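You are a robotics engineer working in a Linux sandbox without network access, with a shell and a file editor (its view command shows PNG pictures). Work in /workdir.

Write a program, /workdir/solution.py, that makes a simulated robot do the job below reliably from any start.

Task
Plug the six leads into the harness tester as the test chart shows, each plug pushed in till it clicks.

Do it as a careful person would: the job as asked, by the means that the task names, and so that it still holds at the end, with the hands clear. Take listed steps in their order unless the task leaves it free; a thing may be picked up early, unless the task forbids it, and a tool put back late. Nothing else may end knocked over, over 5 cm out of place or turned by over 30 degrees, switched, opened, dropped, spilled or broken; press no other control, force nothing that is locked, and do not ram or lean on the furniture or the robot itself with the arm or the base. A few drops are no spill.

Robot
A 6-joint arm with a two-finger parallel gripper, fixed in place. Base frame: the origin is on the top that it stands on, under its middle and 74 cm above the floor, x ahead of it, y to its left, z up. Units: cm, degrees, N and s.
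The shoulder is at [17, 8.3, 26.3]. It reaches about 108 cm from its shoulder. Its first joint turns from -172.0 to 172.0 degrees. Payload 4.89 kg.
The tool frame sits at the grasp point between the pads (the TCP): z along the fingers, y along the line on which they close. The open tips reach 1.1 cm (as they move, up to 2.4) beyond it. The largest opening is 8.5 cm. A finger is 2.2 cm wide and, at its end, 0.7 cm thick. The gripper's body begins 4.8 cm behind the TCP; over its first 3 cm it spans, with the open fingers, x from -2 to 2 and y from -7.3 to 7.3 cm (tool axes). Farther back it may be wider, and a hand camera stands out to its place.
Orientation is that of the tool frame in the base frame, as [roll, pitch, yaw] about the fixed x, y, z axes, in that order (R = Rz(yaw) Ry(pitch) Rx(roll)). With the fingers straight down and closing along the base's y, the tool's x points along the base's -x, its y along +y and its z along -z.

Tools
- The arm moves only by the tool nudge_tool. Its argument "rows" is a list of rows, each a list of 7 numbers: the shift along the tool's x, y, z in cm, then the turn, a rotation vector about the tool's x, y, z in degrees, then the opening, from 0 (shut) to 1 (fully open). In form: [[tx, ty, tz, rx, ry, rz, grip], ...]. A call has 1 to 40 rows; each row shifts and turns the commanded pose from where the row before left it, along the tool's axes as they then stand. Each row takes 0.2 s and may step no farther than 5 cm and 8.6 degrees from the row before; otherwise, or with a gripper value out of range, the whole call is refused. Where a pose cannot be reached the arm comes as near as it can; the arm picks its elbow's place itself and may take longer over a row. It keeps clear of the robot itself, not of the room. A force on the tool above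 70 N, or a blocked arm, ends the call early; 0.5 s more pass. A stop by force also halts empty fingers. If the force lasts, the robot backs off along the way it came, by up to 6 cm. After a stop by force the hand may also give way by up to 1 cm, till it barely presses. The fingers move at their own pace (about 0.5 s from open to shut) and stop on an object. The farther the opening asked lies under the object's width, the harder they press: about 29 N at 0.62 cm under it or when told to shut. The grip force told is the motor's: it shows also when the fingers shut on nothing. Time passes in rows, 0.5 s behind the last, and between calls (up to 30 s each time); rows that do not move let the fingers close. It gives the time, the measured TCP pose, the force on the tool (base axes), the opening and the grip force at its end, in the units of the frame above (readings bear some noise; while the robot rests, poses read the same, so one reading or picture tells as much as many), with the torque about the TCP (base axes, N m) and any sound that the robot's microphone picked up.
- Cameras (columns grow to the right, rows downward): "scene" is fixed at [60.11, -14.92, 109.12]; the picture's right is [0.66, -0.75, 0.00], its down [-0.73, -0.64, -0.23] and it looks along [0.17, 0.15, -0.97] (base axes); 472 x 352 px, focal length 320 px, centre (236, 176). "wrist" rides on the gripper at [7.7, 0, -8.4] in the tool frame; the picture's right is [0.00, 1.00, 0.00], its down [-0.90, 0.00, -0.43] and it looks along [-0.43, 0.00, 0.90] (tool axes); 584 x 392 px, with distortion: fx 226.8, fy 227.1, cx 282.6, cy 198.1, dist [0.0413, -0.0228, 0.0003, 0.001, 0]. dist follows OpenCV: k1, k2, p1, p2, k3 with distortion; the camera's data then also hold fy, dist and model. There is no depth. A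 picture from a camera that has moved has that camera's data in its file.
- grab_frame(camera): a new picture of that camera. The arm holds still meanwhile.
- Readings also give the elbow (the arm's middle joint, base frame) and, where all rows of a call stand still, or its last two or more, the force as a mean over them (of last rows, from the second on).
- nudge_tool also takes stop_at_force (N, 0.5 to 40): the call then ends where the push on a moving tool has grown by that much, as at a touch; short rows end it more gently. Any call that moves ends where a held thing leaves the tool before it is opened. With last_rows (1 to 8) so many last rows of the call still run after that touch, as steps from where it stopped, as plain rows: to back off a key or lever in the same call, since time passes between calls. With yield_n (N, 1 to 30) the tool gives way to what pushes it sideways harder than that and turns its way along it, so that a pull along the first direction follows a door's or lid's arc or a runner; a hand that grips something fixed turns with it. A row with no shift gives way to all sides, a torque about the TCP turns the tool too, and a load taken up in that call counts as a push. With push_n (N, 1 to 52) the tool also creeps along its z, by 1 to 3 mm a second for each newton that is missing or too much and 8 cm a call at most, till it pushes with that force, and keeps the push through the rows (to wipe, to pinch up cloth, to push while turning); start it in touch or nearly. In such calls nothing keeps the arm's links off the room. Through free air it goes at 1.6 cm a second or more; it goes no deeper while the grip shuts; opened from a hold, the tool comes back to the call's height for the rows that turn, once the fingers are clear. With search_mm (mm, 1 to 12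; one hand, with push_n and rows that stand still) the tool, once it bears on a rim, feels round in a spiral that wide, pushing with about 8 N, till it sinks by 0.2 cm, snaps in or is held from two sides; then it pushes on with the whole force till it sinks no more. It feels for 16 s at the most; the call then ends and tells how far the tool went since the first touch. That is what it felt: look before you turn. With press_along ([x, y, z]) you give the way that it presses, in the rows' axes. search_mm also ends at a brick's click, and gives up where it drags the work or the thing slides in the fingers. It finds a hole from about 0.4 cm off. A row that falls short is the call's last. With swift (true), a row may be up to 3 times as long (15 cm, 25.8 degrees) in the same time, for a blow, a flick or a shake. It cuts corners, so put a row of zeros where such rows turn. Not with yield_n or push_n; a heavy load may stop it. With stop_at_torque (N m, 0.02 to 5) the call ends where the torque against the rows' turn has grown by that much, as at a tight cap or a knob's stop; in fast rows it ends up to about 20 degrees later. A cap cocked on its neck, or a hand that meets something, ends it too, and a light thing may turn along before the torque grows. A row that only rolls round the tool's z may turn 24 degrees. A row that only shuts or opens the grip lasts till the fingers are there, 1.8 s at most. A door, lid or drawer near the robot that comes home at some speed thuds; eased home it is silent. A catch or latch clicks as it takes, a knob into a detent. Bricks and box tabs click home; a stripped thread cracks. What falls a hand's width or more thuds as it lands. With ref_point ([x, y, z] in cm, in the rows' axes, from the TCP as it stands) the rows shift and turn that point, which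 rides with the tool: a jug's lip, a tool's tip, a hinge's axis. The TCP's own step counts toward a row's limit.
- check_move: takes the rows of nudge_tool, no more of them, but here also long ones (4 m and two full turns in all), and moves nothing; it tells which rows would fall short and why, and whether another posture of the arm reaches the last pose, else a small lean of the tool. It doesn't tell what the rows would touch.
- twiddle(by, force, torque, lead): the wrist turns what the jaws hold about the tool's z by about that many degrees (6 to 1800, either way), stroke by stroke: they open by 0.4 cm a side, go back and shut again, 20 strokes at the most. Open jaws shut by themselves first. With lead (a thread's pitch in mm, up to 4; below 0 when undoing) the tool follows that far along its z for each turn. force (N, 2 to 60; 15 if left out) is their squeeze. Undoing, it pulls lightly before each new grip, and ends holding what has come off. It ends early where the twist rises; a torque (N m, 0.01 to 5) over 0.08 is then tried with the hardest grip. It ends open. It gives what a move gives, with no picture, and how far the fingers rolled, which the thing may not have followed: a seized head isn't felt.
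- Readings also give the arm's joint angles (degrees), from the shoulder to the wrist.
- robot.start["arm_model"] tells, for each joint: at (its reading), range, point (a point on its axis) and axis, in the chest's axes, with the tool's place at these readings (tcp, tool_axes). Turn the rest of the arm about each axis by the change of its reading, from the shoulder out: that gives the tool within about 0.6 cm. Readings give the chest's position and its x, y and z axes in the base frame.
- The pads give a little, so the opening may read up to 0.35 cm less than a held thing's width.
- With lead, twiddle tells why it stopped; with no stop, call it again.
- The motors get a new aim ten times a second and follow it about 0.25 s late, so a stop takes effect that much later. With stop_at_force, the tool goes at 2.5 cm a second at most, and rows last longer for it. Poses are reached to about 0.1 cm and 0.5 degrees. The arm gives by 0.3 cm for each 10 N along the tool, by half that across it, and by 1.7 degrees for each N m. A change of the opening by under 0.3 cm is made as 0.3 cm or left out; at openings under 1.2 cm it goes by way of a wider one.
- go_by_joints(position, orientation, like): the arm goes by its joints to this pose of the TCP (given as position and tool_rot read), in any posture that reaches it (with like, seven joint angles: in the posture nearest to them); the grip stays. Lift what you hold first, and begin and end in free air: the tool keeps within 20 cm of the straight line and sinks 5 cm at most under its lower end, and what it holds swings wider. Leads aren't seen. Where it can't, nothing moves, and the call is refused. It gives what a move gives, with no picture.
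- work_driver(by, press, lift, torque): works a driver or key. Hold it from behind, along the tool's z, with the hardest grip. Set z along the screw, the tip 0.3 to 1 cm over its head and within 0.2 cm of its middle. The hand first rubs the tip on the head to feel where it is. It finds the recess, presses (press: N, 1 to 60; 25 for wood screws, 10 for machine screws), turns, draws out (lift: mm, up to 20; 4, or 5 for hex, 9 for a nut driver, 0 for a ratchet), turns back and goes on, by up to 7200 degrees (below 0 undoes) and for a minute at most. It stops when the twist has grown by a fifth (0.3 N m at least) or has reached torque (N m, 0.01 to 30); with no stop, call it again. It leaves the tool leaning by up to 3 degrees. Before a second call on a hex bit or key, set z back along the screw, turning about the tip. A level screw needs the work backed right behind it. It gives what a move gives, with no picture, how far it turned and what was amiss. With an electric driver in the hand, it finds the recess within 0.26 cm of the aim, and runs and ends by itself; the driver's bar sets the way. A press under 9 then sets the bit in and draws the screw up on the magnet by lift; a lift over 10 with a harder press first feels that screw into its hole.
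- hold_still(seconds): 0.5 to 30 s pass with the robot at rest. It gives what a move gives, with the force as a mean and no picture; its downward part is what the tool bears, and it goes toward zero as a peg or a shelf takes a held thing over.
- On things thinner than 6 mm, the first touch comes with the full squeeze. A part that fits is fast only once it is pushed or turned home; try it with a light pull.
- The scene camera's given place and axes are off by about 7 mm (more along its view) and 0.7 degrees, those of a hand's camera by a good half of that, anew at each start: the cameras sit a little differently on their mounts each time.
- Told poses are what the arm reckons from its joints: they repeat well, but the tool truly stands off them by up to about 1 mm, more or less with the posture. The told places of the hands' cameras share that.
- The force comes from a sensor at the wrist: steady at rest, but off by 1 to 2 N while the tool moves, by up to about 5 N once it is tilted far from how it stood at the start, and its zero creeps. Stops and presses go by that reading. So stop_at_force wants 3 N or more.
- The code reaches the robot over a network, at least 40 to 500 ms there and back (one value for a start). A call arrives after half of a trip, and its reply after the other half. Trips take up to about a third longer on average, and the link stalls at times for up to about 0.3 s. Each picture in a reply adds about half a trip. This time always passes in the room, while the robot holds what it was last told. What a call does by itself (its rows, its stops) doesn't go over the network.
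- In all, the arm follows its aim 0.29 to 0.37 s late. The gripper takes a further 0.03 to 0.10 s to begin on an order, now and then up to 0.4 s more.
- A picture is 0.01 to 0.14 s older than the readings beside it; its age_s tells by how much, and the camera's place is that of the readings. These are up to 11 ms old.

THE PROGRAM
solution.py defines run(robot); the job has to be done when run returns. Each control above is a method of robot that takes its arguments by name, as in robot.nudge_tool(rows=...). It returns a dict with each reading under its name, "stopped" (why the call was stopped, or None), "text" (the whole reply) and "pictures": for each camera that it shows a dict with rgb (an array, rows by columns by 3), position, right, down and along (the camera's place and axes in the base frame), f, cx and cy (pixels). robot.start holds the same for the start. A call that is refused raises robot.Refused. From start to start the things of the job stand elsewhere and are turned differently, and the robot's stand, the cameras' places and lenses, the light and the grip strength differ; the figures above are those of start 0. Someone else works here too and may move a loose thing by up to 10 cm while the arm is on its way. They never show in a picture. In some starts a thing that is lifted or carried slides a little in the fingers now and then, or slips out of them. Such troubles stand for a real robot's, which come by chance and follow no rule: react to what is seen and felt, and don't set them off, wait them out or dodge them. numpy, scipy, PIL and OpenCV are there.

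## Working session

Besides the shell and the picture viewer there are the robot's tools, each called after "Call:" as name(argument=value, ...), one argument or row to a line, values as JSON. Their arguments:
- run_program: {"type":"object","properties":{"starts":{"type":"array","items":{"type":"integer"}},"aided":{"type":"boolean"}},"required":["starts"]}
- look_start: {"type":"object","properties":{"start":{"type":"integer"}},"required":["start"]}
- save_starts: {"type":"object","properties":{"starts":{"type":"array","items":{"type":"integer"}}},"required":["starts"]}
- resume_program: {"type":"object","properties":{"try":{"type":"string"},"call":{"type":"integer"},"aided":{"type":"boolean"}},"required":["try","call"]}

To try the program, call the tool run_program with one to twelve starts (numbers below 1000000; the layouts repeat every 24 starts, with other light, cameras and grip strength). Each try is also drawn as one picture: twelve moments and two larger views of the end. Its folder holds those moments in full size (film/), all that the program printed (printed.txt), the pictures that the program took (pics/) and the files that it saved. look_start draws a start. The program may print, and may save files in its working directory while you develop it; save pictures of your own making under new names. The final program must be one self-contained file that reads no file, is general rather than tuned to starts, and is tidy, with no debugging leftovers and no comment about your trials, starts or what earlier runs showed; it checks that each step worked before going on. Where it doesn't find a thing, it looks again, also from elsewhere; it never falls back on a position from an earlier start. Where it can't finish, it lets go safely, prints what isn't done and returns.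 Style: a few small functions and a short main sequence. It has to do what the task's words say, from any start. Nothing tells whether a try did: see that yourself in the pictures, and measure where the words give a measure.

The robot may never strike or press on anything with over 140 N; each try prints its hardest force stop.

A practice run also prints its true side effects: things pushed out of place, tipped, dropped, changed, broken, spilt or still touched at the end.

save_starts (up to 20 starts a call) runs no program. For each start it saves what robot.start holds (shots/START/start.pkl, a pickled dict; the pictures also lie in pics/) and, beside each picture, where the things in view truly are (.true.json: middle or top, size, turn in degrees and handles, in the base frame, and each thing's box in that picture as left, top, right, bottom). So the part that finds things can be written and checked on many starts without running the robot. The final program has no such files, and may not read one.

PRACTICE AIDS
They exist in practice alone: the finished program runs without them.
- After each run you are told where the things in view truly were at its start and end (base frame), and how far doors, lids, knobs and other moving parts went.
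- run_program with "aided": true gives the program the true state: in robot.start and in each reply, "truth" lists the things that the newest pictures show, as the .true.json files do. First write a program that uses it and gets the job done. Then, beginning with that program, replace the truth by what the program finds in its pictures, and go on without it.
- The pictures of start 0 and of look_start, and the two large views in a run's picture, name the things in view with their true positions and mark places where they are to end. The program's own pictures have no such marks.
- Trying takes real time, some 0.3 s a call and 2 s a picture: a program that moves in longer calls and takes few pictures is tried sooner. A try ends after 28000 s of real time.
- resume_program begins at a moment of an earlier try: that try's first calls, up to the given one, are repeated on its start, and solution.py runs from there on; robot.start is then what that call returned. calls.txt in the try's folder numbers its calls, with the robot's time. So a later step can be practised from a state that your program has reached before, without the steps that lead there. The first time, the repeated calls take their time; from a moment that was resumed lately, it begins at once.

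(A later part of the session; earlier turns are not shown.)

```bash
cd /workdir && cat p1_base.py
```

```text
"""Plug six leads into the harness tester as its test chart shows.

Lengths are in cm, angles in degrees. Work is planned in the tester's frame: its origin is on the
bench under the middle of the socket face, x runs from A1 to B6, y into the tester and z up.
"""
import contextlib
import functools
import itertools
import re
from dataclasses import dataclass, replace

import cv2
import numpy as np
from scipy.ndimage import gaussian_filter1d, map_coordinates
from scipy.optimize import least_squares
from scipy.spatial.transform import Rotation

CHART = {"red": ("A1", "B2"), "blue": ("A2", "B1"), "yellow": ("A3", "B4"),
         "white": ("A4", "B5"), "orange": ("A5", "B6"), "black": ("A6", "B3")}
COLOUR_OF = {name: colour for colour, names in CHART.items() for name in names}

# The tester: its case, the two blue panels on its face and the sockets.
CASE_HALF, CASE_DEPTH, CASE_TOP = 28.0, 9.0, 10.3
PANEL_X, PANEL_Z = (1.3, 26.7), (2.46, 9.26)
SOCKET_FIRST, SOCKET_PITCH, SOCKET_Z = 3.5, 4.2, 4.65
BENCH_FRONT, BENCH_HALF = -32.0, 50.0

# A plug, from its middle: y points to the nose.
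BODY = np.array(list(itertools.product((-0.96, 0.96), (-1.2, 1.4), (-0.8, 0.8))))
NOSE = np.array(list(itertools.product((-0.7, 0.7), (1.4, 2.25), (-0.5, 0.5))))
BOOT = np.array([(x * r, y, z * r) for y, r in ((-1.2, 0.4), (-2.6, 0.25)) for x in (-1, 1) for z in (-1, 1)])
NOSE_TIP = np.array([0.0, 2.25, 0.0])
PLUG_WIDTH, LYING_Z, SEATED_Y, CABLE_Z, CABLE_LENGTH = 1.9, 0.8, -1.42, 0.25, 39.0
CELL = 0.15

# The arm and its hand.
UPPER_ARM, FOREARM, SIDE_STEP, WRIST_STEP, HAND_LENGTH = 42.5, 39.2, 13.4, 10.0, 24.2
BASE_ROOM = 16.5
FULL_OPEN, TIP, PAD_HALF = 8.5, 2.4, 1.1
CAMERA = np.array([7.7, 0.0, -8.4])
UP = np.array([0.0, 0.0, 1.0])

# Getting about: a height clear of all leads, a pose that every other is reached from, and places to look from.
SAFE_Z, APPROACH, CARRY_Z = 8.5, 6.5, 8.0
HUB = (np.array([0.0, -20.0, 14.0]), np.array([0.0, 0.0, 25.0]))
SURVEY = [(0, -19, 28), (-23, -19, 28), (23, -19, 28), (12, -27, 28), (-12, -27, 28), (-36, -10, 28), (36, -10, 28),
          (-12, -8, 22), (12, -8, 22)]

# The tilts of the hand and the (front, lift) of its fingertips with which a plug may be held.
TILTS = (22, 32, 10, 40, 47)
HOLDS = ((0.85, 0.2), (0.85, 0.5), (0.3, 0.2), (0.3, 0.5))

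# The (tilt, front, opening) with which a plug may be taken by its front or by its nose alone.
FRONT_HOLDS = ((0, 2.0, 2.7), (22, 2.0, 2.7), (40, 2.0, 2.7), (0, 2.8, 2.6), (22, 2.8, 2.6), (0, 3.7, 2.1), (12, 3.7, 2.1))

# The opening with which the fingers fill a lead's bend, their tilt, and how far to the front its plugs may be drawn.
HOOK_OPENING, HOOK_TILT, PARKING_Y = 3.4, -12, -24.0

# Offsets (x, z, roll) at which a plug is aimed till it enters, and how far a seated plug may seem to stand out.
AIMS = [(0, 0, 0), (0, 0.27, 0), (0, -0.25, 0), (0, 0, -4), (0, 0, 4), (-0.16, 0, 0), (0.16, 0, 0),
        (0, 0.55, 0), (0, -0.5, 0), (0, 0, -8), (0, 0, 8)]
FLUSH = 0.22
ROUNDS = 4


class Trouble(Exception):
    """A step did not work."""


# ---------------------------------------------------------------- geometry

def turn(axes, angles):
    return Rotation.from_euler(axes, angles, degrees=True).as_matrix()


def corners(box):
    return np.array(list(itertools.product(*box)))


def wrap(angle):
    return (angle + 180.0) % 360.0 - 180.0


FINGERS_DOWN = np.array([[0.0, 1.0, 0.0], [1.0, 0.0, 0.0], [0.0, 0.0, -1.0]])


def hand_axes(angles):
    """Tool axes for (heading, roll, tilt); at zero the fingers hang down, camera toward the tester."""
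    return turn("ZYX", angles) @ FINGERS_DOWN


def hand_angles(axes, near):
    """The angles for some tool axes, the heading counted within half a turn of a given one."""
    heading, roll, tilt = Rotation.from_matrix(axes @ FINGERS_DOWN.T).as_euler("ZYX", degrees=True)
    return np.array([near + wrap(heading - near), roll, tilt])


def socket_place(name):
    number = int(name[1])
    side, steps = (-1, 6 - number) if name[0] == "A" else (1, number - 1)
    return np.array([side * (SOCKET_FIRST + SOCKET_PITCH * steps), 0.0, SOCKET_Z])


@dataclass
class View:
    """A picture with its camera's place and axes (right, down, along) in some frame."""
    picture: dict
    place: np.ndarray
    axes: np.ndarray

    @classmethod
    def of(cls, picture, tester=(0, 0, 0), mount=(0,) * 6):
        """The view in the frame of a tester at (x, y, yaw), with the camera mount's error taken out."""
        axes = np.column_stack([picture["right"], picture["down"], picture["along"]])
        place = picture["position"] + axes @ mount[:3] - [tester[0], tester[1], 0]
        back = turn("z", -tester[2])
        return cls(picture, back @ place, back @ axes @ Rotation.from_rotvec(mount[3:], degrees=True).as_matrix())

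    def pixels(self, points):
        pic = self.picture
        local = (points - self.place) @ self.axes
        x, y = np.moveaxis(local[..., :2] / np.maximum(local[..., 2:], 1e-3), -1, 0).clip(-3, 3)
        k1, k2, p1, p2, _ = pic.get("dist", np.zeros(5))
        r2 = np.minimum(x * x + y * y, 2.8)
        gain = 1 + k1 * r2 + k2 * r2 * r2
        return np.stack([pic["f"] * (x * gain + 2 * p1 * x * y + p2 * (r2 + 2 * x * x)) + pic["cx"],
                         pic.get("fy", pic["f"]) * (y * gain + p1 * (r2 + 2 * y * y) + 2 * p2 * x * y) + pic["cy"]], -1)

    def sees(self, points, border=6):
        pixels = self.pixels(points)
        size = np.array(self.picture["rgb"].shape[1::-1])
        return ((pixels > border) & (pixels < size - border)).all(-1)

    def flatten(self, image, xs, ys, z):
        """The image as it falls on the level plane at height z."""
        x, y = np.meshgrid(xs, ys)
        pixels = self.pixels(np.stack([x, y, np.full_like(x, z)], -1)).astype(np.float32)
        return cv2.remap(image, pixels[..., 0], pixels[..., 1], cv2.INTER_LINEAR)


# ---------------------------------------------------------------- the arm

class Arm:
    """Moves and pictures in the tester's frame."""

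    def __init__(self, robot):
        self.robot = robot
        self.reply = robot.start
        self.tester = np.zeros(3)
        self.mount = np.zeros(6)
        self.mount_sides = []
        self.white = np.full(3, 180.0)
        self.hand = None
        self.opening = FULL_OPEN
        self.sounds = []
        self.shoulder = np.add(robot.start["chest position"], robot.start["arm_model"]["point"][0])

    def pose(self):
        back, joints = turn("z", -self.tester[2]), self.reply["joint angles"]
        place = back @ (np.array(self.reply["position"]) - [*self.tester[:2], 0])
        return place, hand_angles(back @ turn("xyz", self.reply["tool_rot"]), joints[0] + 90 - joints[-1] - self.tester[2])

    def from_shoulder(self, points):
        """Points of the tester's frame as offsets from the shoulder, in the base's axes."""
        return points @ turn("z", self.tester[2]).T + [*self.tester[:2], 0] - self.shoulder

    def in_reach(self, place, angles, margin=0.25):
        """Whether the arm takes this pose in its working posture, neither stretched nor folded too far."""
        axes = turn("z", self.tester[2]) @ hand_axes(angles)
        wrist = self.from_shoulder(place) - HAND_LENGTH * axes[:, 2]
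        radius = np.hypot(*wrist[:2])
        if radius < 2 * SIDE_STEP:
            return False
        swing = np.arctan2(wrist[1], wrist[0]) - np.arcsin(SIDE_STEP / radius)
        side = np.array([-np.sin(swing), np.cos(swing), 0.0])
        link = np.cross(axes[:, 2], side)
        link /= np.linalg.norm(link)
        span = np.linalg.norm(wrist - SIDE_STEP * side - WRIST_STEP * link)
        last_joint = np.degrees(np.arctan2(link @ axes[:, 1], -link @ axes[:, 0]))
        unwound = np.degrees(swing) + 90 - self.tester[2] - angles[0]
        return 17.5 < span < UPPER_ARM + FOREARM - margin and abs(unwound + wrap(last_joint - unwound)) < 171

    def rows(self, path, step=4.0, swing=7.0):
        """Rows that lead from the present pose through the (place, angles) poses of a path."""
        place, angles = self.pose()
        rows = []
        for goal, goal_angles in path:
            shift, change = np.subtract(goal, place), np.subtract(goal_angles, angles)
            count = int(np.ceil(max(np.linalg.norm(shift) / step, np.abs(change).sum() / swing, 1e-6)))
            for _ in range(count):
                axes = hand_axes(angles)
                place, angles = place + shift / count, angles + change / count
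                spin = Rotation.from_matrix(axes.T @ hand_axes(angles)).as_rotvec(degrees=True)
                rows.append([*(axes.T @ shift / count).tolist(), *spin.tolist(), self.opening / FULL_OPEN])
        return rows

    def call(self, control, **arguments):
        """Use one of the robot's controls, and note the clicks of plugs going in and coming out."""
        try:
            reply = getattr(self.robot, control)(**arguments)
        except self.robot.Refused as refusal:
            raise Trouble(f"a call was refused: {refusal}") from refusal
        self.sounds += re.findall("snap|pop", " ".join(re.findall("heard:.*", reply["text"])))
        return reply

    def can_follow(self, path):
        return "would fall short" not in self.call("check_move", rows=self.rows(path, 8.0, 16.0)[:40])["text"]

    def move(self, *path, step=4.0, force=None):
        """Follow a path. With a force limit, say whether it got to the end; else it has to get there."""
        rows = self.rows(path, step)
        limit = {"stop_at_force": force} if force else {}
        for first in range(0, len(rows), 40):
            self.reply = self.call("nudge_tool", rows=rows[first:first + 40], **limit)
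            if self.reply["stopped"]:
                break
        place, angles = self.pose()
        arrived = np.linalg.norm(place - path[-1][0]) < 0.8 and abs(wrap(angles - path[-1][1])).max() < 3
        if not force and not arrived:
            raise Trouble("the arm did not get to a pose")
        return arrived and not self.reply["stopped"]

    def shift(self, offset, **options):
        place, angles = self.pose()
        return self.move((place + offset, angles), **options)

    def grip(self, opening):
        self.opening = opening
        self.reply = self.call("nudge_tool", rows=[[0, 0, 0, 0, 0, 0, opening / FULL_OPEN]])
        return self.reply["grip_width"]

    def picture(self, camera="wrist"):
        return self.call("grab_frame", camera=camera)["pictures"][camera]

    def look(self):
        return View.of(self.picture(), self.tester, self.mount)

    def centre_camera(self, aside):
        """What is midway between the fingers seems so far to the right: the camera is off by that, and so is the tester."""
        self.mount_sides.append(self.mount[0] - aside)
        change = np.median(self.mount_sides) - self.mount[0]
        self.mount[0] += change
        self.tester[:2] += change * turn("z", self.tester[2])[:2, 0]
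```

```bash
cd /workdir && cat p4_bench.py
```

```text
# ---------------------------------------------------------------- getting about and looking

def lattice(box, counts):
    return np.array(list(itertools.product(*(np.linspace(*side, count) for side, count in zip(box, counts)))))


def both_sides(points):
    return np.vstack([points, points * [1, -1, 1]])


def raised(pose, height):
    return pose[0] + height * UP, pose[1]


def slack(colour, place):
    """How much cable is to spare when a lead runs from one of its sockets by way of some place to the other."""
    return CABLE_LENGTH - sum(np.linalg.norm(place - socket_place(name) + [0, 4, 0]) for name in CHART[colour])


@functools.lru_cache
def hand_points(opening):
    """Points that fill the fingers, their links, the gripper's body and the camera, in the tool frame."""
    gap = opening / 2
    tip = TIP - 1.3 * (opening / FULL_OPEN) ** 2.5
    boxes = (((-1.1, 1.1), (gap, gap + 0.75), (0.5, tip)), ((-1.1, 1.1), (gap, gap + 1.3), (-2.7, 0.5)),
             ((-1.9, 1.9), (0, min(gap + 3.2, 7.3)), (-4.8, -2.7)), ((-2, 2), (0, min(gap + 4.8, 7.3)), (-7.8, -4.8)),
             ((-4, 4), (0, 6), (-22, -7.8)), ((4, 10.2), (0, 2.5), (-12, -6.5)))
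    return both_sides(np.vstack([lattice(box, (3, 4, 4)) for box in boxes]))


class Bench:
    """The work place: what is plugged in, where the hand may go, and what the camera finds."""

    def __init__(self, arm):
        self.arm = arm
        self.seated = set()
        self.last_seen = {}
        self.loose = {}
        self.mirages = []
        self.landings = []
        self.chance = np.random.default_rng(0)
        self.hub = {name: arm.reply[reading] for name, reading in
                    (("position", "position"), ("orientation", "tool_rot"), ("like", "joint angles"))}

    def open_sockets(self, colour):
        return [name for name in CHART[colour] if name not in self.seated]

    def loops_around(self, place):
        """The finished leads that hang around a place or close by it."""
        return [colour for colour in CHART if not self.open_sockets(colour) and slack(colour, place) > -2.5]

    def strains(self, start, end):
        """Whether a move would draw taut a finished lead that hangs around its start."""
        return any(slack(colour, end) < min(slack(colour, start) - 0.3, 1.0) for colour in self.loops_around(start))

    def would_loop(self, plug, place):
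        """Whether moving a plug to some place takes it up to or across its lead's other plug."""
        sides = [(np.array([plug.place, place]) - other.place) @ other.axes[:, 0] for other in self.loose.get(plug.colour, ())
                 if 1.6 < np.linalg.norm(other.place - plug.place) < 14]
        return any(after * np.sign(before) < min(abs(before), 3.5) for before, after in sides)

    def is_free(self, place, angles, opening, ignore_seated=False):
        """Whether the hand reaches this pose, clear of the robot, the bench, the tester, its chart and seated plugs."""
        points = place + hand_points(opening) @ hand_axes(angles).T
        if not self.arm.in_reach(place, angles) or np.hypot(*self.arm.from_shoulder(points).T[:2]).min() < BASE_ROOM:
            return False
        boxes = [((-CASE_HALF - 0.6, -0.4, 0), (CASE_HALF + 0.6, 25, CASE_TOP + 0.6)), ((-18, 8, 0), (18, 25, 60))]
        boxes += [(socket_place(name) - [half, length, half], socket_place(name) + [half, 0, half])
                  for name in self.seated for half, length in ((1.15, 2.8), (0.55, 5.0)) if not ignore_seated]
        return points[:, 2].min() > 0 and not any(((points > low) & (points < high)).all(1).any() for low, high in boxes)

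    def is_open_way(self, path, opening, ignore_seated=False):
        """Whether the hand is free all along a path of poses."""
        for start, end in zip(path, path[1:]):
            start, end = np.concatenate(start), np.concatenate(end)
            count = int(max(np.linalg.norm((end - start)[:3]) / 2, abs(end - start)[3:].max() / 8)) + 2
            if not all(self.is_free(*np.split(pose, 2), opening, ignore_seated) for pose in np.linspace(start, end, count)[1:]):
                return False
        return True

    def can_take(self, grasp, ignore_seated=False):
        way = grasp.way_in()
        return self.is_free(*way[0], grasp.opening) and self.is_open_way(way, grasp.opening, ignore_seated)

    def times_tried(self, grasp):
        """How often the fingertips have come down in vain about where and how they would for this grasp."""
        tips, across = grasp.landing()
        return sum(np.linalg.norm(tips - old[0]) < 1.2 and abs(across @ old[1]) > 0.985 for old in self.landings)

    def travel(self, goal, opening):
        """Bring the empty hand to a pose above everything on the bench."""
        arm, start = self.arm, self.arm.pose()
        arm.opening = opening
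        for between in ([], [HUB], [raised(start, 8), HUB], [raised(start, 8), HUB, raised(goal, 8)]):
            if self.is_open_way([start, *between, goal], opening):
                return arm.move(*between, goal)
        raise Trouble("there is no way to a pose")

    def go_home(self):
        """Bring the hand back to the hub; from an awkward posture, by the joints."""
        try:
            self.travel(HUB, FULL_OPEN)
        except Trouble:
            self.arm.shift(8 * UP, force=15)
            self.arm.reply = self.arm.call("go_by_joints", **self.hub)

    def look_from(self, camera, at_sockets=False):
        """A sight straight down from this camera place, or from the nearest one that the arm reaches."""
        inward = np.array([-camera[0], -18 - camera[1], 0]) / max(np.hypot(camera[0], 18 + camera[1]), 1)
        for step in range(0, 30, 2):
            for angles in ((0, 0, 25), (0, -15, 25), (0, 15, 25), (0, 0, 40)):
                pose = camera + step * inward - hand_axes(angles) @ CAMERA, angles
                if self.is_free(*pose, FULL_OPEN):
                    self.travel(pose, FULL_OPEN)
                    return Sight(self.arm.look(), self.arm.white, self.arm.hand, () if at_sockets else self.seated)
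        raise Trouble("there is no place to look from")

    def loose_plugs(self, colour, finds):
        """The likeliest of some finds, as many as the lead has loose plugs, and noted for the next search."""
        def belief(plug):
            return plug.match - 0.15 * sum(np.linalg.norm(plug.place - place) < 2 for place in self.mirages)

        plugs = self.loose[colour] = sorted(distinct(finds), key=belief, reverse=True)[:len(self.open_sockets(colour))]
        if plugs:
            self.last_seen[colour] = np.mean([plug.place for plug in plugs], axis=0)
        return plugs, len(plugs) == len(self.open_sockets(colour)) and belief(plugs[-1]) > 0.68

    def find(self, colour):
        """The loose plugs of one colour; looks from place to place till it is sure of all of them or has been to all."""
        near, finds = self.last_seen.get(colour, HUB[0]), []
        first = (near[0], min(near[1] - 3, -8), 27)
        for camera in [first] + sorted(SURVEY, key=lambda camera: abs(camera[0] - first[0])):
            finds += find_plugs(self.look_from(np.array(camera, float)), colour)
            plugs, sure = self.loose_plugs(colour, finds)
            if sure:
                break
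        return plugs

    def survey(self, colours):
        """The loose plugs that a sweep along the bench shows, by colour, and its sights."""
        side = 1 if self.arm.pose()[0][0] < 0 else -1
        sights = [self.look_from(np.array(camera, float)) for camera in sorted(SURVEY[:3])[::side]]
        return {colour: self.loose_plugs(colour, sum((find_plugs(sight, colour) for sight in sights), []))[0]
                for colour in colours}, sights

    def inspect(self, rough):
        """Measure a plug from both of its sides; gives the plug and the two sights."""
        across = turn("z", rough.angles[0])[:, 0]
        above = np.array([rough.place[0], min(rough.place[1] - 2, -4.5 - 6.5 * abs(across[1])), 20.0])
        sights = [self.look_from(above + side * 6.5 * across) for side in (1, -1)]
        plug = measure_plug(sights, rough)
        if plug.match < 0.6:
            self.mirages.append(rough.place)
        if plug.match < 0.35:
            raise Trouble(f"the {plug.colour} plug is no longer there")
        return plug, sights

    def look_behind(self, plug):
        """Two wide sights of the bench behind a plug and toward the front."""
        behind = plug.points([0, -8, 0])
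        middle = np.array([0.85 * behind[0], (behind[1] - 20) / 2, 26.0])
        return [self.look_from(middle + [side, 0, 0]) for side in (-5, 5)]

    def look_at_sockets(self, names):
        """By socket, how far the plug that sticks in it stands out from its seat; empty ones are left out."""
        sights, gaps = {}, {}
        for name in sorted(names, key=lambda name: socket_place(name)[0]):
            stations = sorted(sorted((-28, -18, -9, 0, 9, 18, 28), key=lambda x: abs(x - socket_place(name)[0]))[:2])
            for x in stations:
                sights[x] = sights.get(x) or self.look_from(np.array([x, -2.5, 19.0]), at_sockets=True)
            gap = socket_gap([sights[x] for x in stations], name)
            log("socket", name, gap and round(gap, 2), truth_near(self, Plug(COLOUR_OF[name], socket_place(name) + [0, SEATED_Y, 0], np.zeros(3))))
            if gap is not None:
                gaps[name] = gap
        return gaps
```

```bash
cd /workdir && sed -n 1,400p p5_handle.py
```

```text
# ---------------------------------------------------------------- gripping

@dataclass
class Grasp:
    """A pose of the hand, its opening and the plug that it takes. A run-up along the plug clears what lies on it."""
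    place: np.ndarray
    angles: np.ndarray
    opening: float
    plug: Plug
    run_up: float = 0.0
    cost: float = 0.0
    is_direct: bool = True
    widths: tuple = (0.9, 2.5)

    @property
    def pose(self):
        return self.place, self.angles

    def way_in(self):
        entry = self.place + self.run_up * turn("z", self.plug.angles[0])[:, 1]
        along = hand_axes(self.angles)[:, 2]
        return [(entry + height * along / along[2], self.angles) for height in (APPROACH, 4.0, 0.0)] + [self.pose]

    def landing(self):
        """Where the fingertips come down, and the line on which they close."""
        axes = hand_axes(self.angles)
        return self.way_in()[2][0] + TIP * axes[:, 2], axes[:, 1]

    def lands_on(self, plug):
        """Whether a finger would come down on some other plug."""
        tips = both_sides(lattice(((-1.3, 1.3), (self.opening / 2, self.opening / 2 + 1), (0.8, TIP)), (10, 4, 3)))
        local = (self.way_in()[2][0] + tips @ hand_axes(self.angles).T - plug.place) @ plug.axes
        return ((local > [-1.1, -1.4, -2]) & (local < [1.1, 2.3, 1])).all(1).any()

    def nose_room(self):
        """How far the plug's nose stands out before the fingertips."""
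        tips = self.place + corners(((-PAD_HALF, PAD_HALF), (0,), (TIP,))) @ hand_axes(self.angles).T
        return ((self.plug.points(NOSE_TIP) - tips) @ self.plug.axes[:, 1]).min()

    def carrying(self, nose, angles=(0, 0, 0)):
        """The hand's pose that has the plug's nose at this place, and the plug at these angles."""
        change = turn("ZYX", angles) @ self.plug.axes.T
        heading = self.angles[0] + wrap(angles[0] - self.plug.angles[0])
        return (nose + change @ (self.place - self.plug.points(NOSE_TIP)),
                hand_angles(change @ hand_axes(self.angles), heading))

    def carried(self, place, angles):
        """The plug, when the hand is at this pose."""
        change = hand_axes(angles) @ hand_axes(self.angles).T
        return Plug(self.plug.colour, place + change @ (self.plug.place - self.place),
                    Rotation.from_matrix(change @ self.plug.axes).as_euler("ZYX", degrees=True))

    def either_way(self):
        """This grasp and, for a hand that stands steep enough, the same with the fingers swapped and the camera behind."""
        return [self] + [replace(self, angles=self.angles * [1, -1, -1] + [half_turn, 0, 0], cost=self.cost + 0.3)
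                         for half_turn in (180, -180) if self.angles[2] < 25]

    def finger_clutter(self, sights, inner, place):
        """How much lies at the tips, beside the fingers (from some way off the middle) and between them, at a place."""
        axes, sides = hand_axes(self.angles).T, (inner, self.opening / 2 + 0.85)
        outside = [both_sides(lattice(((-1.3, 1.3), sides, depths), (9, 4, 5))) for depths in ((1.2, TIP - 0.1), (-2.4, 0.6))]
        between = lattice(((-1.2, 1.2), (-0.36 * self.opening, 0.36 * self.opening), (-2.4, 1.0)), (8, 9, 9))
        return np.array([*(clutter(sights, place + points @ axes) for points in outside),
                         other_leads(sights, place + between @ axes, self.plug)])


def plug_grasp(plug, tilt, skew=0, front=0.85, lift=0.2, run_up=0.0):
    """Fingers on both sides of a plug, their front edge so far before its middle and their tips so high."""
    plug = replace(plug, angles=plug.angles + [skew, 0, 0])
    axes = hand_axes((0, 0, tilt))
    tips = corners(((-PAD_HALF, PAD_HALF), (0,), (TIP,))) @ axes.T
    place = [0, front - tips[:, 1].max(), lift - LYING_Z - tips[:, 2].min()]
    return Grasp(plug.points(place), hand_angles(plug.axes @ axes, plug.angles[0]), 2.75 + 0.04 * abs(skew), plug, run_up)


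def seat_angles(arm, grasp, socket, roll=0):
    """The angles of a held plug at which the arm reaches a socket: square, or at the end of its reach a little askew."""
    deep = socket_place(socket) + [0, 0.6, 0]
    leans = (np.array([side * askew, side * askew / 10 + roll, 0]) for askew in np.arange(0, 6.5, 0.1) for side in (-1, 1))
    return next((angles for angles in leans if arm.in_reach(*grasp.carrying(deep, angles), margin=0.15)), None)


def tilt_costs(arm, plug, socket):
    """The tilts of the hand that get a plug into a socket, each with a cost that is nothing for the squarest."""
    leans = {tilt: seat_angles(arm, plug_grasp(plug, tilt), socket) for tilt in TILTS}
    askew = {tilt: abs(lean[0]) for tilt, lean in leans.items() if lean is not None}
    if not askew:
        raise Trouble(f"{socket} is out of reach")
    best = min(askew, key=askew.get)
    return {tilt: 0.004 * abs(tilt - best) + 0.4 * (askew[tilt] - askew[best]) for tilt in askew}


def ways_to_socket(bench, grasp, socket):
    """Paths that lift a plug and bring it before its socket; a first plug spreads its lead along the bench's front."""
    mouth, lean = socket_place(socket), seat_angles(bench.arm, grasp, socket)
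    nose = grasp.plug.points(NOSE_TIP)
    lanes = (-14, -10, -5) if len(bench.open_sockets(grasp.plug.colour)) == 2 else (-7, -4)
    if bench.loops_around(grasp.plug.place):
        lanes = sorted({max(lane, min(nose[1], -3.5)) for lane in lanes})
    lifted = raised(grasp.pose, CARRY_Z - grasp.plug.place[2])
    clear = lifted[0] - [0, max(nose[1] + 3.0, 0), 0], lifted[1]
    for lane in lanes if lean is not None else ():
        for inward in (1, 4):
            way = [lifted, clear, grasp.carrying(np.array([mouth[0] - inward * np.sign(mouth[0]), lane, CARRY_Z]), lean),
                   grasp.carrying(mouth + [0.12 * lean[0], -3.2, 1.2], lean)]
            arch = [raised(np.split(np.average([np.concatenate(pose) for pose in way[1:3]], 0, [1 - share, share]), 2), height)
                    for share, height in ((0.15, 17), (0.6, 14))] * (lane == -14)
            if bench.is_open_way([grasp.pose] + way, 2.0, ignore_seated=True):
                yield way[:2] + arch * bench.is_open_way([way[1], *arch, way[2]], 2.0) + way[2:]
                break


def grasp_risk(bench, grasp, sights):
    """The risk that the fingers meet something; a run-up may also sweep a lead against the nose or draw it taut."""
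    plug, inner = grasp.plug, grasp.opening / 2 - 0.12
    risk = grasp.finger_clutter(sights, inner, grasp.way_in()[2][0]) @ [3, 5, 25] + 0.3 * bench.times_tried(grasp)
    if grasp.run_up:
        risk += 0.15 + 0.03 * max(grasp.run_up, 0) + grasp.finger_clutter(sights, inner, grasp.place) @ [0.4, 1.5, 0]
    if grasp.run_up > 3:
        ahead = plug.points(lattice(((-0.6, 0.6), (2.3, 4.8), (-0.5, 0.2)), (4, 14, 2)))
        risk += 3 * other_leads(sights, ahead, plug) + bench.strains(grasp.landing()[0], plug.points([0, -1.5, 0]))
    return risk


def plan_grasp(bench, plug, sights, socket):
    """The best grasp of a loose plug, or None. One that does not reach the socket serves to lay the plug elsewhere."""
    options, costs = [], tilt_costs(bench.arm, plug, socket)
    for tilt, skew, (front, lift), run_up in itertools.product(TILTS, (0, -14, 14), HOLDS, (0, -2.3, 2, 4, 6)):
        if run_up and (skew or front < 0.5):
            continue
        grasp = replace(plug_grasp(plug, tilt, skew, front, lift, run_up), is_direct=tilt in costs)
        grasp.cost = (costs.get(tilt, 0.7) + 0.018 * abs(skew) + 0.1 * (0.85 - front) + 0.15 * (lift - 0.2)
                      + grasp_risk(bench, grasp, sights))
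        options += grasp.either_way()
    return next((grasp for grasp in sorted(options, key=lambda grasp: grasp.cost)
                 if bench.can_take(grasp) and (not grasp.is_direct or any(ways_to_socket(bench, grasp, socket)))), None)


def pace(bench, place):
    """The step and the force limit for a move to or from a place: gentler among finished leads."""
    return {"step": 0.2, "force": 4.5} if bench.loops_around(place) else {"step": 0.5, "force": 6}


def take(bench, grasp, opening=0.0):
    """Come down on a grasp and shut the fingers; gives the width of what they hold."""
    arm = bench.arm
    over, near, entry, _ = grasp.way_in()
    bench.landings.append(grasp.landing())
    bench.travel(over, grasp.opening)
    arm.move(near)
    if not arm.move(entry, step=0.5, force=6):
        if arm.pose()[0][2] > entry[0][2] + 0.4:
            raise Trouble("the fingers came down on something")
        arm.shift(0.12 * UP)
    if grasp.run_up and not arm.shift(grasp.place - entry[0], **pace(bench, entry[0])):
        back_out(bench, grasp)
        raise Trouble("the fingers ran into something")
    return arm.grip(opening)


def back_out(bench, grasp):
    """Open the fingers and undo a run-up, so that a lead that it swept along lies slack again."""
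    bench.arm.grip(grasp.opening)
    bench.arm.move(grasp.way_in()[2], step=0.4, force=8)


def let_go(bench):
    """Open the fingers a little and draw them out, up and away from the tester."""
    arm = bench.arm
    if arm.opening <= 1:
        arm.grip(max(arm.reply["grip_width"] + 0.9, 1.6))
    place, angles = arm.pose()
    if place[2] < SAFE_Z:
        along = hand_axes(angles)[:, 2]
        out = place + 2.5 * along / along[2], angles
        ways = [out, raised(out, max(SAFE_Z + 1 - out[0][2], 1))], [raised((place, angles), SAFE_Z + 1 - place[2])]
        arm.move(*ways[not arm.in_reach(*ways[0][-1])], step=1.0, force=15)


# ---------------------------------------------------------------- moving a plug to a better spot

def hides(colour, plug):
    """How much a lead, once it hangs between its sockets, is in the way of a loose plug."""
    left, right = (socket_place(name)[0] for name in CHART[colour])
    x = np.linspace(left, right, 41)
    y = -4 - 0.43 * np.sqrt(CABLE_LENGTH ** 2 - (right - left) ** 2) * (1 - abs(np.linspace(-1, 1, 41)) ** 1.5)
    near = np.clip(1.6 - np.hypot(x - plug.place[0], y - plug.place[1]).min() / 3.5, 0, 1)
    inside = left < plug.place[0] < right and plug.place[1] > np.interp(plug.place[0], x, y)
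    beneath = np.clip([2 - abs(plug.place[0] - x[[0, -1]]).min() / 2.7, 2.25 + plug.place[1] / 4], 0, 1).prod()
    return max(near, 0.5 * inside, 3 * beneath)


def free_spots(bench, plug, sights, socket):
    """Poses to which a plug can be swung on its cable, with room to be gripped there; the best come first."""
    anchors = [socket_place(name) + [0, -4, 0] for name in CHART[plug.colour] if name in bench.seated]
    room = lattice(((-2.8, 2.8), (-4.5, 2.5), (-0.5, 1.7)), (12, 15, 2))
    spots = []
    for across, along in itertools.product(np.arange(-15.0, 16.0, 2.5), np.arange(-20.0, 11.0, 2.5)):
        place = (plug.place + turn("z", plug.angles[0]) @ [across, along, 0]) * [1, 1, 0] + LYING_Z * UP
        spot = Plug(plug.colour, place, np.array([wrap(plug.angles[0] - np.degrees(np.arctan(across / 14))), 0, 0]))
        slack = all(np.linalg.norm(place - anchor) < CABLE_LENGTH - 4 for anchor in anchors)
        if slack and -27 < place[1] < -7 and abs(place[0]) < 38 and np.hypot(across, along) > 3:
            points = spot.points(room)
            unseen = 1 - np.max([sight.shows("shown", points) for sight in sights], axis=0).mean()
            spots.append((6 * clutter(sights, points, plug.colour) + 0.7 * unseen + 0.015 * np.hypot(across, along)
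                          + 0.004 * abs(spot.angles[0]) + 0.012 * abs(place[1] + 19) + bench.chance.uniform(0, 0.1)
                          + 0.8 * max(hides(colour, spot) for colour in CHART if colour != plug.colour)
                          + 2 * bench.would_loop(plug, place), spot))
    tilts = tilt_costs(bench.arm, plug, socket)
    return ((cost, spot) for cost, spot in sorted(spots, key=lambda option: option[0])
            if bench.can_take(plug_grasp(spot, min(tilts, key=tilts.get))))


def cable_grasps(bench, plug, sights):
    """Pinches on a plug's cable; those close behind the plug, on this cable alone and with room come first."""
    flat = Plug(plug.colour, plug.place * [1, 1, 0] + LYING_Z * UP, plug.angles * [1, 0, 0])
    pieces = [(0.025 * abs(step - 1.5), point, heading)
              for step, (point, heading, seen) in enumerate(trace_cable(sights, plug, 18)) if seen > 0.6]
    pieces += [(0.3 + 0.025 * np.linalg.norm(point - plug.place), point, heading)
               for point, heading in cable_pieces(sights, plug.colour) if 3.5 < np.linalg.norm(point - plug.place) < 20]
    options = []
    for cost, point, heading in pieces:
        around = lattice(((-0.6, 0.6), (-1.5, 1.5), (0, 0.3)), (5, 11, 2)) @ turn("z", heading).T
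        cost += 2 * clutter(sights, point + around, plug.colour)
        for side, skew, tilt in itertools.product((0, 180), (0, -25, 25), (5, 25, 45)):
            angles = np.array([wrap(heading + side + skew), 0.0, tilt])
            axes = hand_axes(angles)
            lowest = point + turn("z", angles[0]) @ [0, -PAD_HALF * (1 - tilt / 60), max(0.06 - point[2], -1.3)]
            grasp = Grasp(lowest - TIP * axes[:, 2] + PAD_HALF * axes[:, 0], angles, 1.6 + 0.03 * abs(skew), flat,
                          widths=(0.12, 0.55))
            if bench.is_free(*grasp.pose, grasp.opening):
                grasp.cost = (cost + 0.003 * tilt + 0.005 * abs(skew) + 0.0005 * abs(angles[0]) + 0.3 * bench.times_tried(grasp)
                              + grasp.finger_clutter(sights, 0.5 + 0.02 * abs(skew), grasp.place) @ [4, 8, 15]
                              + bench.chance.uniform(0, 0.1))
                options.append(grasp)
    return (grasp for grasp in sorted(options, key=lambda grasp: grasp.cost) if bench.can_take(grasp))


def swept_clutter(grasp, path, sights):
    """How much lies in the way of the fingertips and of the plug, as the shut hand follows a path."""
    plug_points = lattice(((-0.9, 0.9), (-2.5, 2.2), (-0.2, 1.0)), (3, 6, 2))
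    tip_points = lattice(((-1.1, 1.1), (-0.55 * grasp.opening, 0.55 * grasp.opening), (0, TIP)), (3, 3, 3))
    total = 0.0
    for start, end in zip([grasp.pose] + path, path):
        length = np.linalg.norm(end[0] - start[0])
        poses = [np.split(pose, 2) for pose in np.linspace(np.concatenate(start), np.concatenate(end), int(length) + 2)[1:]]
        points = np.vstack([np.vstack([grasp.carried(*pose).points(plug_points), pose[0] + tip_points @ hand_axes(pose[1]).T])
                            for pose in poses])
        total += length * clutter(sights, points, grasp.plug.colour)
    return total


def pull_paths(bench, grasp, plug, spot):
    """Paths, with their costs, that bring a plug to a spot: a near pinch lifts or steers it, a far one only draws it."""
    rod, move = (grasp.place - plug.place) * [1, 1, 0], (spot.place - plug.place) * [1, 1, 0]
    drawn = move @ rod / np.linalg.norm(rod)
    if np.linalg.norm(rod) < 8:
        end = grasp.carrying(spot.points(NOSE_TIP), spot.angles)
        costs = {0.7: 0.1 * max(-drawn, 0), 4.0: 2.0 * bench.strains(plug.place, spot.place)}
    else:
        end = grasp.place + move, grasp.angles
        costs = {0.7: 0.1 * (np.linalg.norm(move) - drawn) + 0.05 * max(8 - drawn, 0)}
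    for lift, cost in costs.items() if end[0][1] > BENCH_FRONT + 1 else ():
        yield cost + bench.strains(grasp.place, end[0]), [raised(grasp.pose, lift), raised(end, lift), raised(end, 0.3)]


def cable_pulls(bench, plug, sights, socket):
    """Ways to bring a plug to a free spot by its cable: each a cost, a pinch and a path."""
    spots = list(itertools.islice(free_spots(bench, plug, sights, socket), 40))
    return [(grasp.cost + spot_cost + path_cost + 0.6 * swept_clutter(grasp, path[:2], sights), grasp, path)
            for grasp in itertools.islice(cable_grasps(bench, plug, sights), 6) for spot_cost, spot in spots
            for path_cost, path in pull_paths(bench, grasp, plug, spot)]


def front_grasps(bench, plug, sights, crowd):
    """Grips on the front of a plug or on its nose alone that miss the other plugs of a crowd; the safest come first."""
    options = []
    for skew, run_up, (tilt, front, opening) in itertools.product((0, -14, 14), (0, 1.5), FRONT_HOLDS):
        grasp = replace(plug_grasp(plug, tilt, skew, front, run_up=run_up), opening=opening + 0.015 * front * abs(skew))
        if not any(grasp.lands_on(other) for other in crowd if other is not plug):
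            grasp.cost = 0.008 * abs(skew) + 0.1 * (front - 2) + grasp_risk(bench, grasp, sights)
            options += grasp.either_way()
    return filter(bench.can_take, sorted(options, key=lambda grasp: grasp.cost))


def nose_pulls(bench, plug, sights, crowd):
    """Ways to draw a plug out of a tangle by its front, best away from a crowd of plugs: each a cost, a grasp and a path."""
    room = lattice(((-2.2, 2.2), (-1.6, 2.6), (-0.5, 1.2)), (12, 10, 3))
    beside = sum((other.place - plug.place) @ plug.axes[:, 0] for other in crowd)
    for grasp in itertools.islice(front_grasps(bench, plug, sights, crowd), 3):
        for across, along in ((0, 4), (0, 6), (-2.5, 4), (2.5, 4), (-4, 2), (4, 2), (-4, 6), (4, 6)):
            place = plug.place + turn("z", plug.angles[0]) @ [across, along, 0]
            spot = Plug(plug.colour, place, plug.angles - [5 * across, 0, 0])
            nose = spot.points(NOSE_TIP)
            end = grasp.carrying(nose, spot.angles)
            path = [raised(grasp.pose, 0.3), raised(end, 0.3), end]
            if BENCH_FRONT + 3 < nose[1] < -2:
                yield (grasp.cost + 6 * clutter(sights, spot.points(room), plug.colour) + 0.03 * across * np.clip(beside, -2, 2)
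                       + 0.6 * swept_clutter(grasp, path[1:2], sights) + 2 * bench.strains(plug.place, nose)
                       + 0.4 * max(hides(colour, spot) for colour in CHART if colour != plug.colour), grasp, path)


def neighbours(bench, plug, sights):
    """The loose plugs that lie against a plug."""
    guesses = [guess for colour in CHART if bench.open_sockets(colour) for guess in guess_plugs(sights[0], colour, plug.place, 4.0)]
    others = distinct([fit_plug(sights, guess) for guess in distinct(guesses)])
    return [other for other in others if other.match > 0.55 and 1.6 < np.linalg.norm(other.place - plug.place) < 3.8]


def plan_pull(bench, plug, sights, socket, budget):
    """The cheapest grasp and path that free a plug, or None. A plug that lies against it may be drawn away instead."""
    crowd = [plug] + neighbours(bench, plug, sights[:2])
    options = [(cost + 0.6 * (len(crowd) > 1), *way) for cost, *way in cable_pulls(bench, plug, sights, socket)]
    options += [way for drawn in crowd if drawn.match > 0.5 for way in nose_pulls(bench, drawn, sights, crowd)]
    for cost, grasp, path in sorted(options, key=lambda option: option[0]):
        if cost < budget and bench.is_open_way(path, grasp.opening):
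            log("pull", grasp.plug.colour, "nose" * (grasp.widths[0] > 0.5), round(cost, 2), round(grasp.cost, 2), [o.colour for o in crowd[1:]], grasp.place.round(1), grasp.angles.round(), "lift", round(path[0][0][2] - grasp.place[2], 1), "by", (path[1][0] - path[0][0])[:2].round(1))
            return grasp, path
    return None


def pull_free(bench, plug, sights, socket, budget=np.inf):
    """Make room to grip an awkward plug; says whether a way was found that costs no more than some budget."""
    plan = plan_pull(bench, plug, sights + bench.look_behind(plug), socket, budget)
    if plan is None:
        return False
    arm, (grasp, path) = bench.arm, plan
    width = take(bench, grasp)
    log("pinch", width)
    if not grasp.widths[0] < width < grasp.widths[1]:
        raise Trouble(f"the {grasp.plug.colour} lead was not gripped alone")
    if not arm.move(*path, step=0.4, force=4):
        log("pull stopped", feel(arm))
        back = (grasp.place - arm.pose()[0]) * [1, 1, 0]
        arm.shift(back * 3 / max(np.linalg.norm(back), 7.5), step=0.4, force=4)
        arm.shift((path[-1][0] - arm.pose()[0]) * UP, step=0.4, force=4)
    bench.last_seen[grasp.plug.colour] = grasp.carried(*arm.pose()).place
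    let_go(bench)
    return True


def lay_down(bench, grasp, spots, roll=0):
    """Lay a held plug on the first of these spots that the hand gets to."""
    arm = bench.arm
    place, angles = arm.pose()
    if grasp.carried(place, angles).points(NOSE_TIP)[1] > -2.5 and place[2] > SOCKET_Z:
        arm.shift([0, -3, 0], step=0.5, force=25)
    for spot in spots:
        start, end = arm.pose(), grasp.carrying(spot.points(NOSE_TIP) + (0.2 + abs(roll) / 30) * UP, spot.angles + [0, roll, 0])
        path = [raised(start, max(CARRY_Z - grasp.carried(*start).place[2], 0)), raised(end, CARRY_Z - spot.place[2]), end]
        if arm.reply["grip_width"] > 1 and bench.is_open_way([start] + path, 2.0, ignore_seated=True):
            log("lay down", spot.place.round(1), spot.angles.round(), roll)
            if arm.move(*path[:2], **pace(bench, spot.place)):
                arm.move(end, step=0.5, force=5)
                bench.last_seen[spot.colour] = spot.place
                return
    if arm.reply["grip_width"] > 1 and grasp.carried(*arm.pose()).place[1] < -7:
        arm.shift((grasp.place - arm.pose()[0]) * UP, step=0.5, force=4)


# ---------------------------------------------------------------- plugging in

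def check_hold(bench, grasp):
    """Look at a held plug; where its nose shows from the front, correct the grasp by how far it has slid and turned."""
    arm, colour = bench.arm, grasp.plug.colour
    if not 1.45 < arm.reply["grip_width"] < 2.5:
        raise Trouble(f"the {colour} plug is not between the fingers")
    view, plug = arm.look(), grasp.carried(*arm.pose())
    window = np.zeros(view.picture["rgb"].shape[:2], np.uint8)
    for box in (((-0.85, 0.85), (-2.6, 1.6), (0.6, 0.8)), ((-1.6, 1.6), (1.5, 3.4), (0.6, 0.8))):
        cv2.fillConvexPoly(window, cv2.convexHull(view.pixels(plug.points(corners(box))).round().astype(np.int32)), 1)
    sight = Sight(view, arm.white, window == 0)
    if is_straddled(sight, plug):
        raise Trouble(f"another lead is between the fingers with the {colour} plug")
    if (view.place - plug.place) @ plug.axes[:, 1] < -5 or sight.shows("shown", plug.points(NOSE)).max() < 0.5:
        return grasp
    fitted = fit_plug([sight], plug)
    if fitted.match < 0.6:
        fitted = max(fitted, fit_plug([sight], replace(plug, place=plug.points([0, -1.2, 0]))), key=lambda fit: fit.match)
    slid, turned = (fitted.place - plug.place) @ plug.axes[:, 1], wrap(fitted.angles[0] - plug.angles[0])
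    log("hold", arm.reply["grip_width"], "slid", round(slid, 2), "turned", round(turned, 1), round(fitted.match, 2), round(plug.angles[0]), truth_near(bench, plug))
    if fitted.match < 0.3 or not -1.7 < slid < 1.0 or abs(turned) > 15:
        raise Trouble(f"the {colour} plug is not in its place between the fingers")
    aside = (fitted.place - plug.place) @ view.axes[:, 0]
    if fitted.match > 0.7 and abs(aside) < 0.3 and abs(turned) < 3:
        arm.centre_camera(aside)
        log("aside", round(aside, 2), arm.mount[0].round(2))
    place = grasp.plug.points([-0.45 * np.radians(turned), slid, 0])
    return replace(grasp, plug=Plug(colour, place, grasp.plug.angles + [turned, 0, 0]))


def press(bench, grasp, socket, lean):
    """Push a held plug at its socket, and rock it where it sticks; says whether it clicked, and how deep it went."""
    arm = bench.arm
    for pitch in (0, 6, -6):
        heard, nose = len(arm.sounds), grasp.carried(*arm.pose()).points(NOSE_TIP)
        angles = lean + [0, 0, pitch]
        arm.move(grasp.carrying(nose, angles), grasp.carrying(nose * [1, 0, 1] + [0, 2.3, 0], angles),
                 step=0.15, force=22 + abs(lean[0]))
        depth = grasp.carried(*arm.pose()).points(NOSE_TIP)[1]
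```

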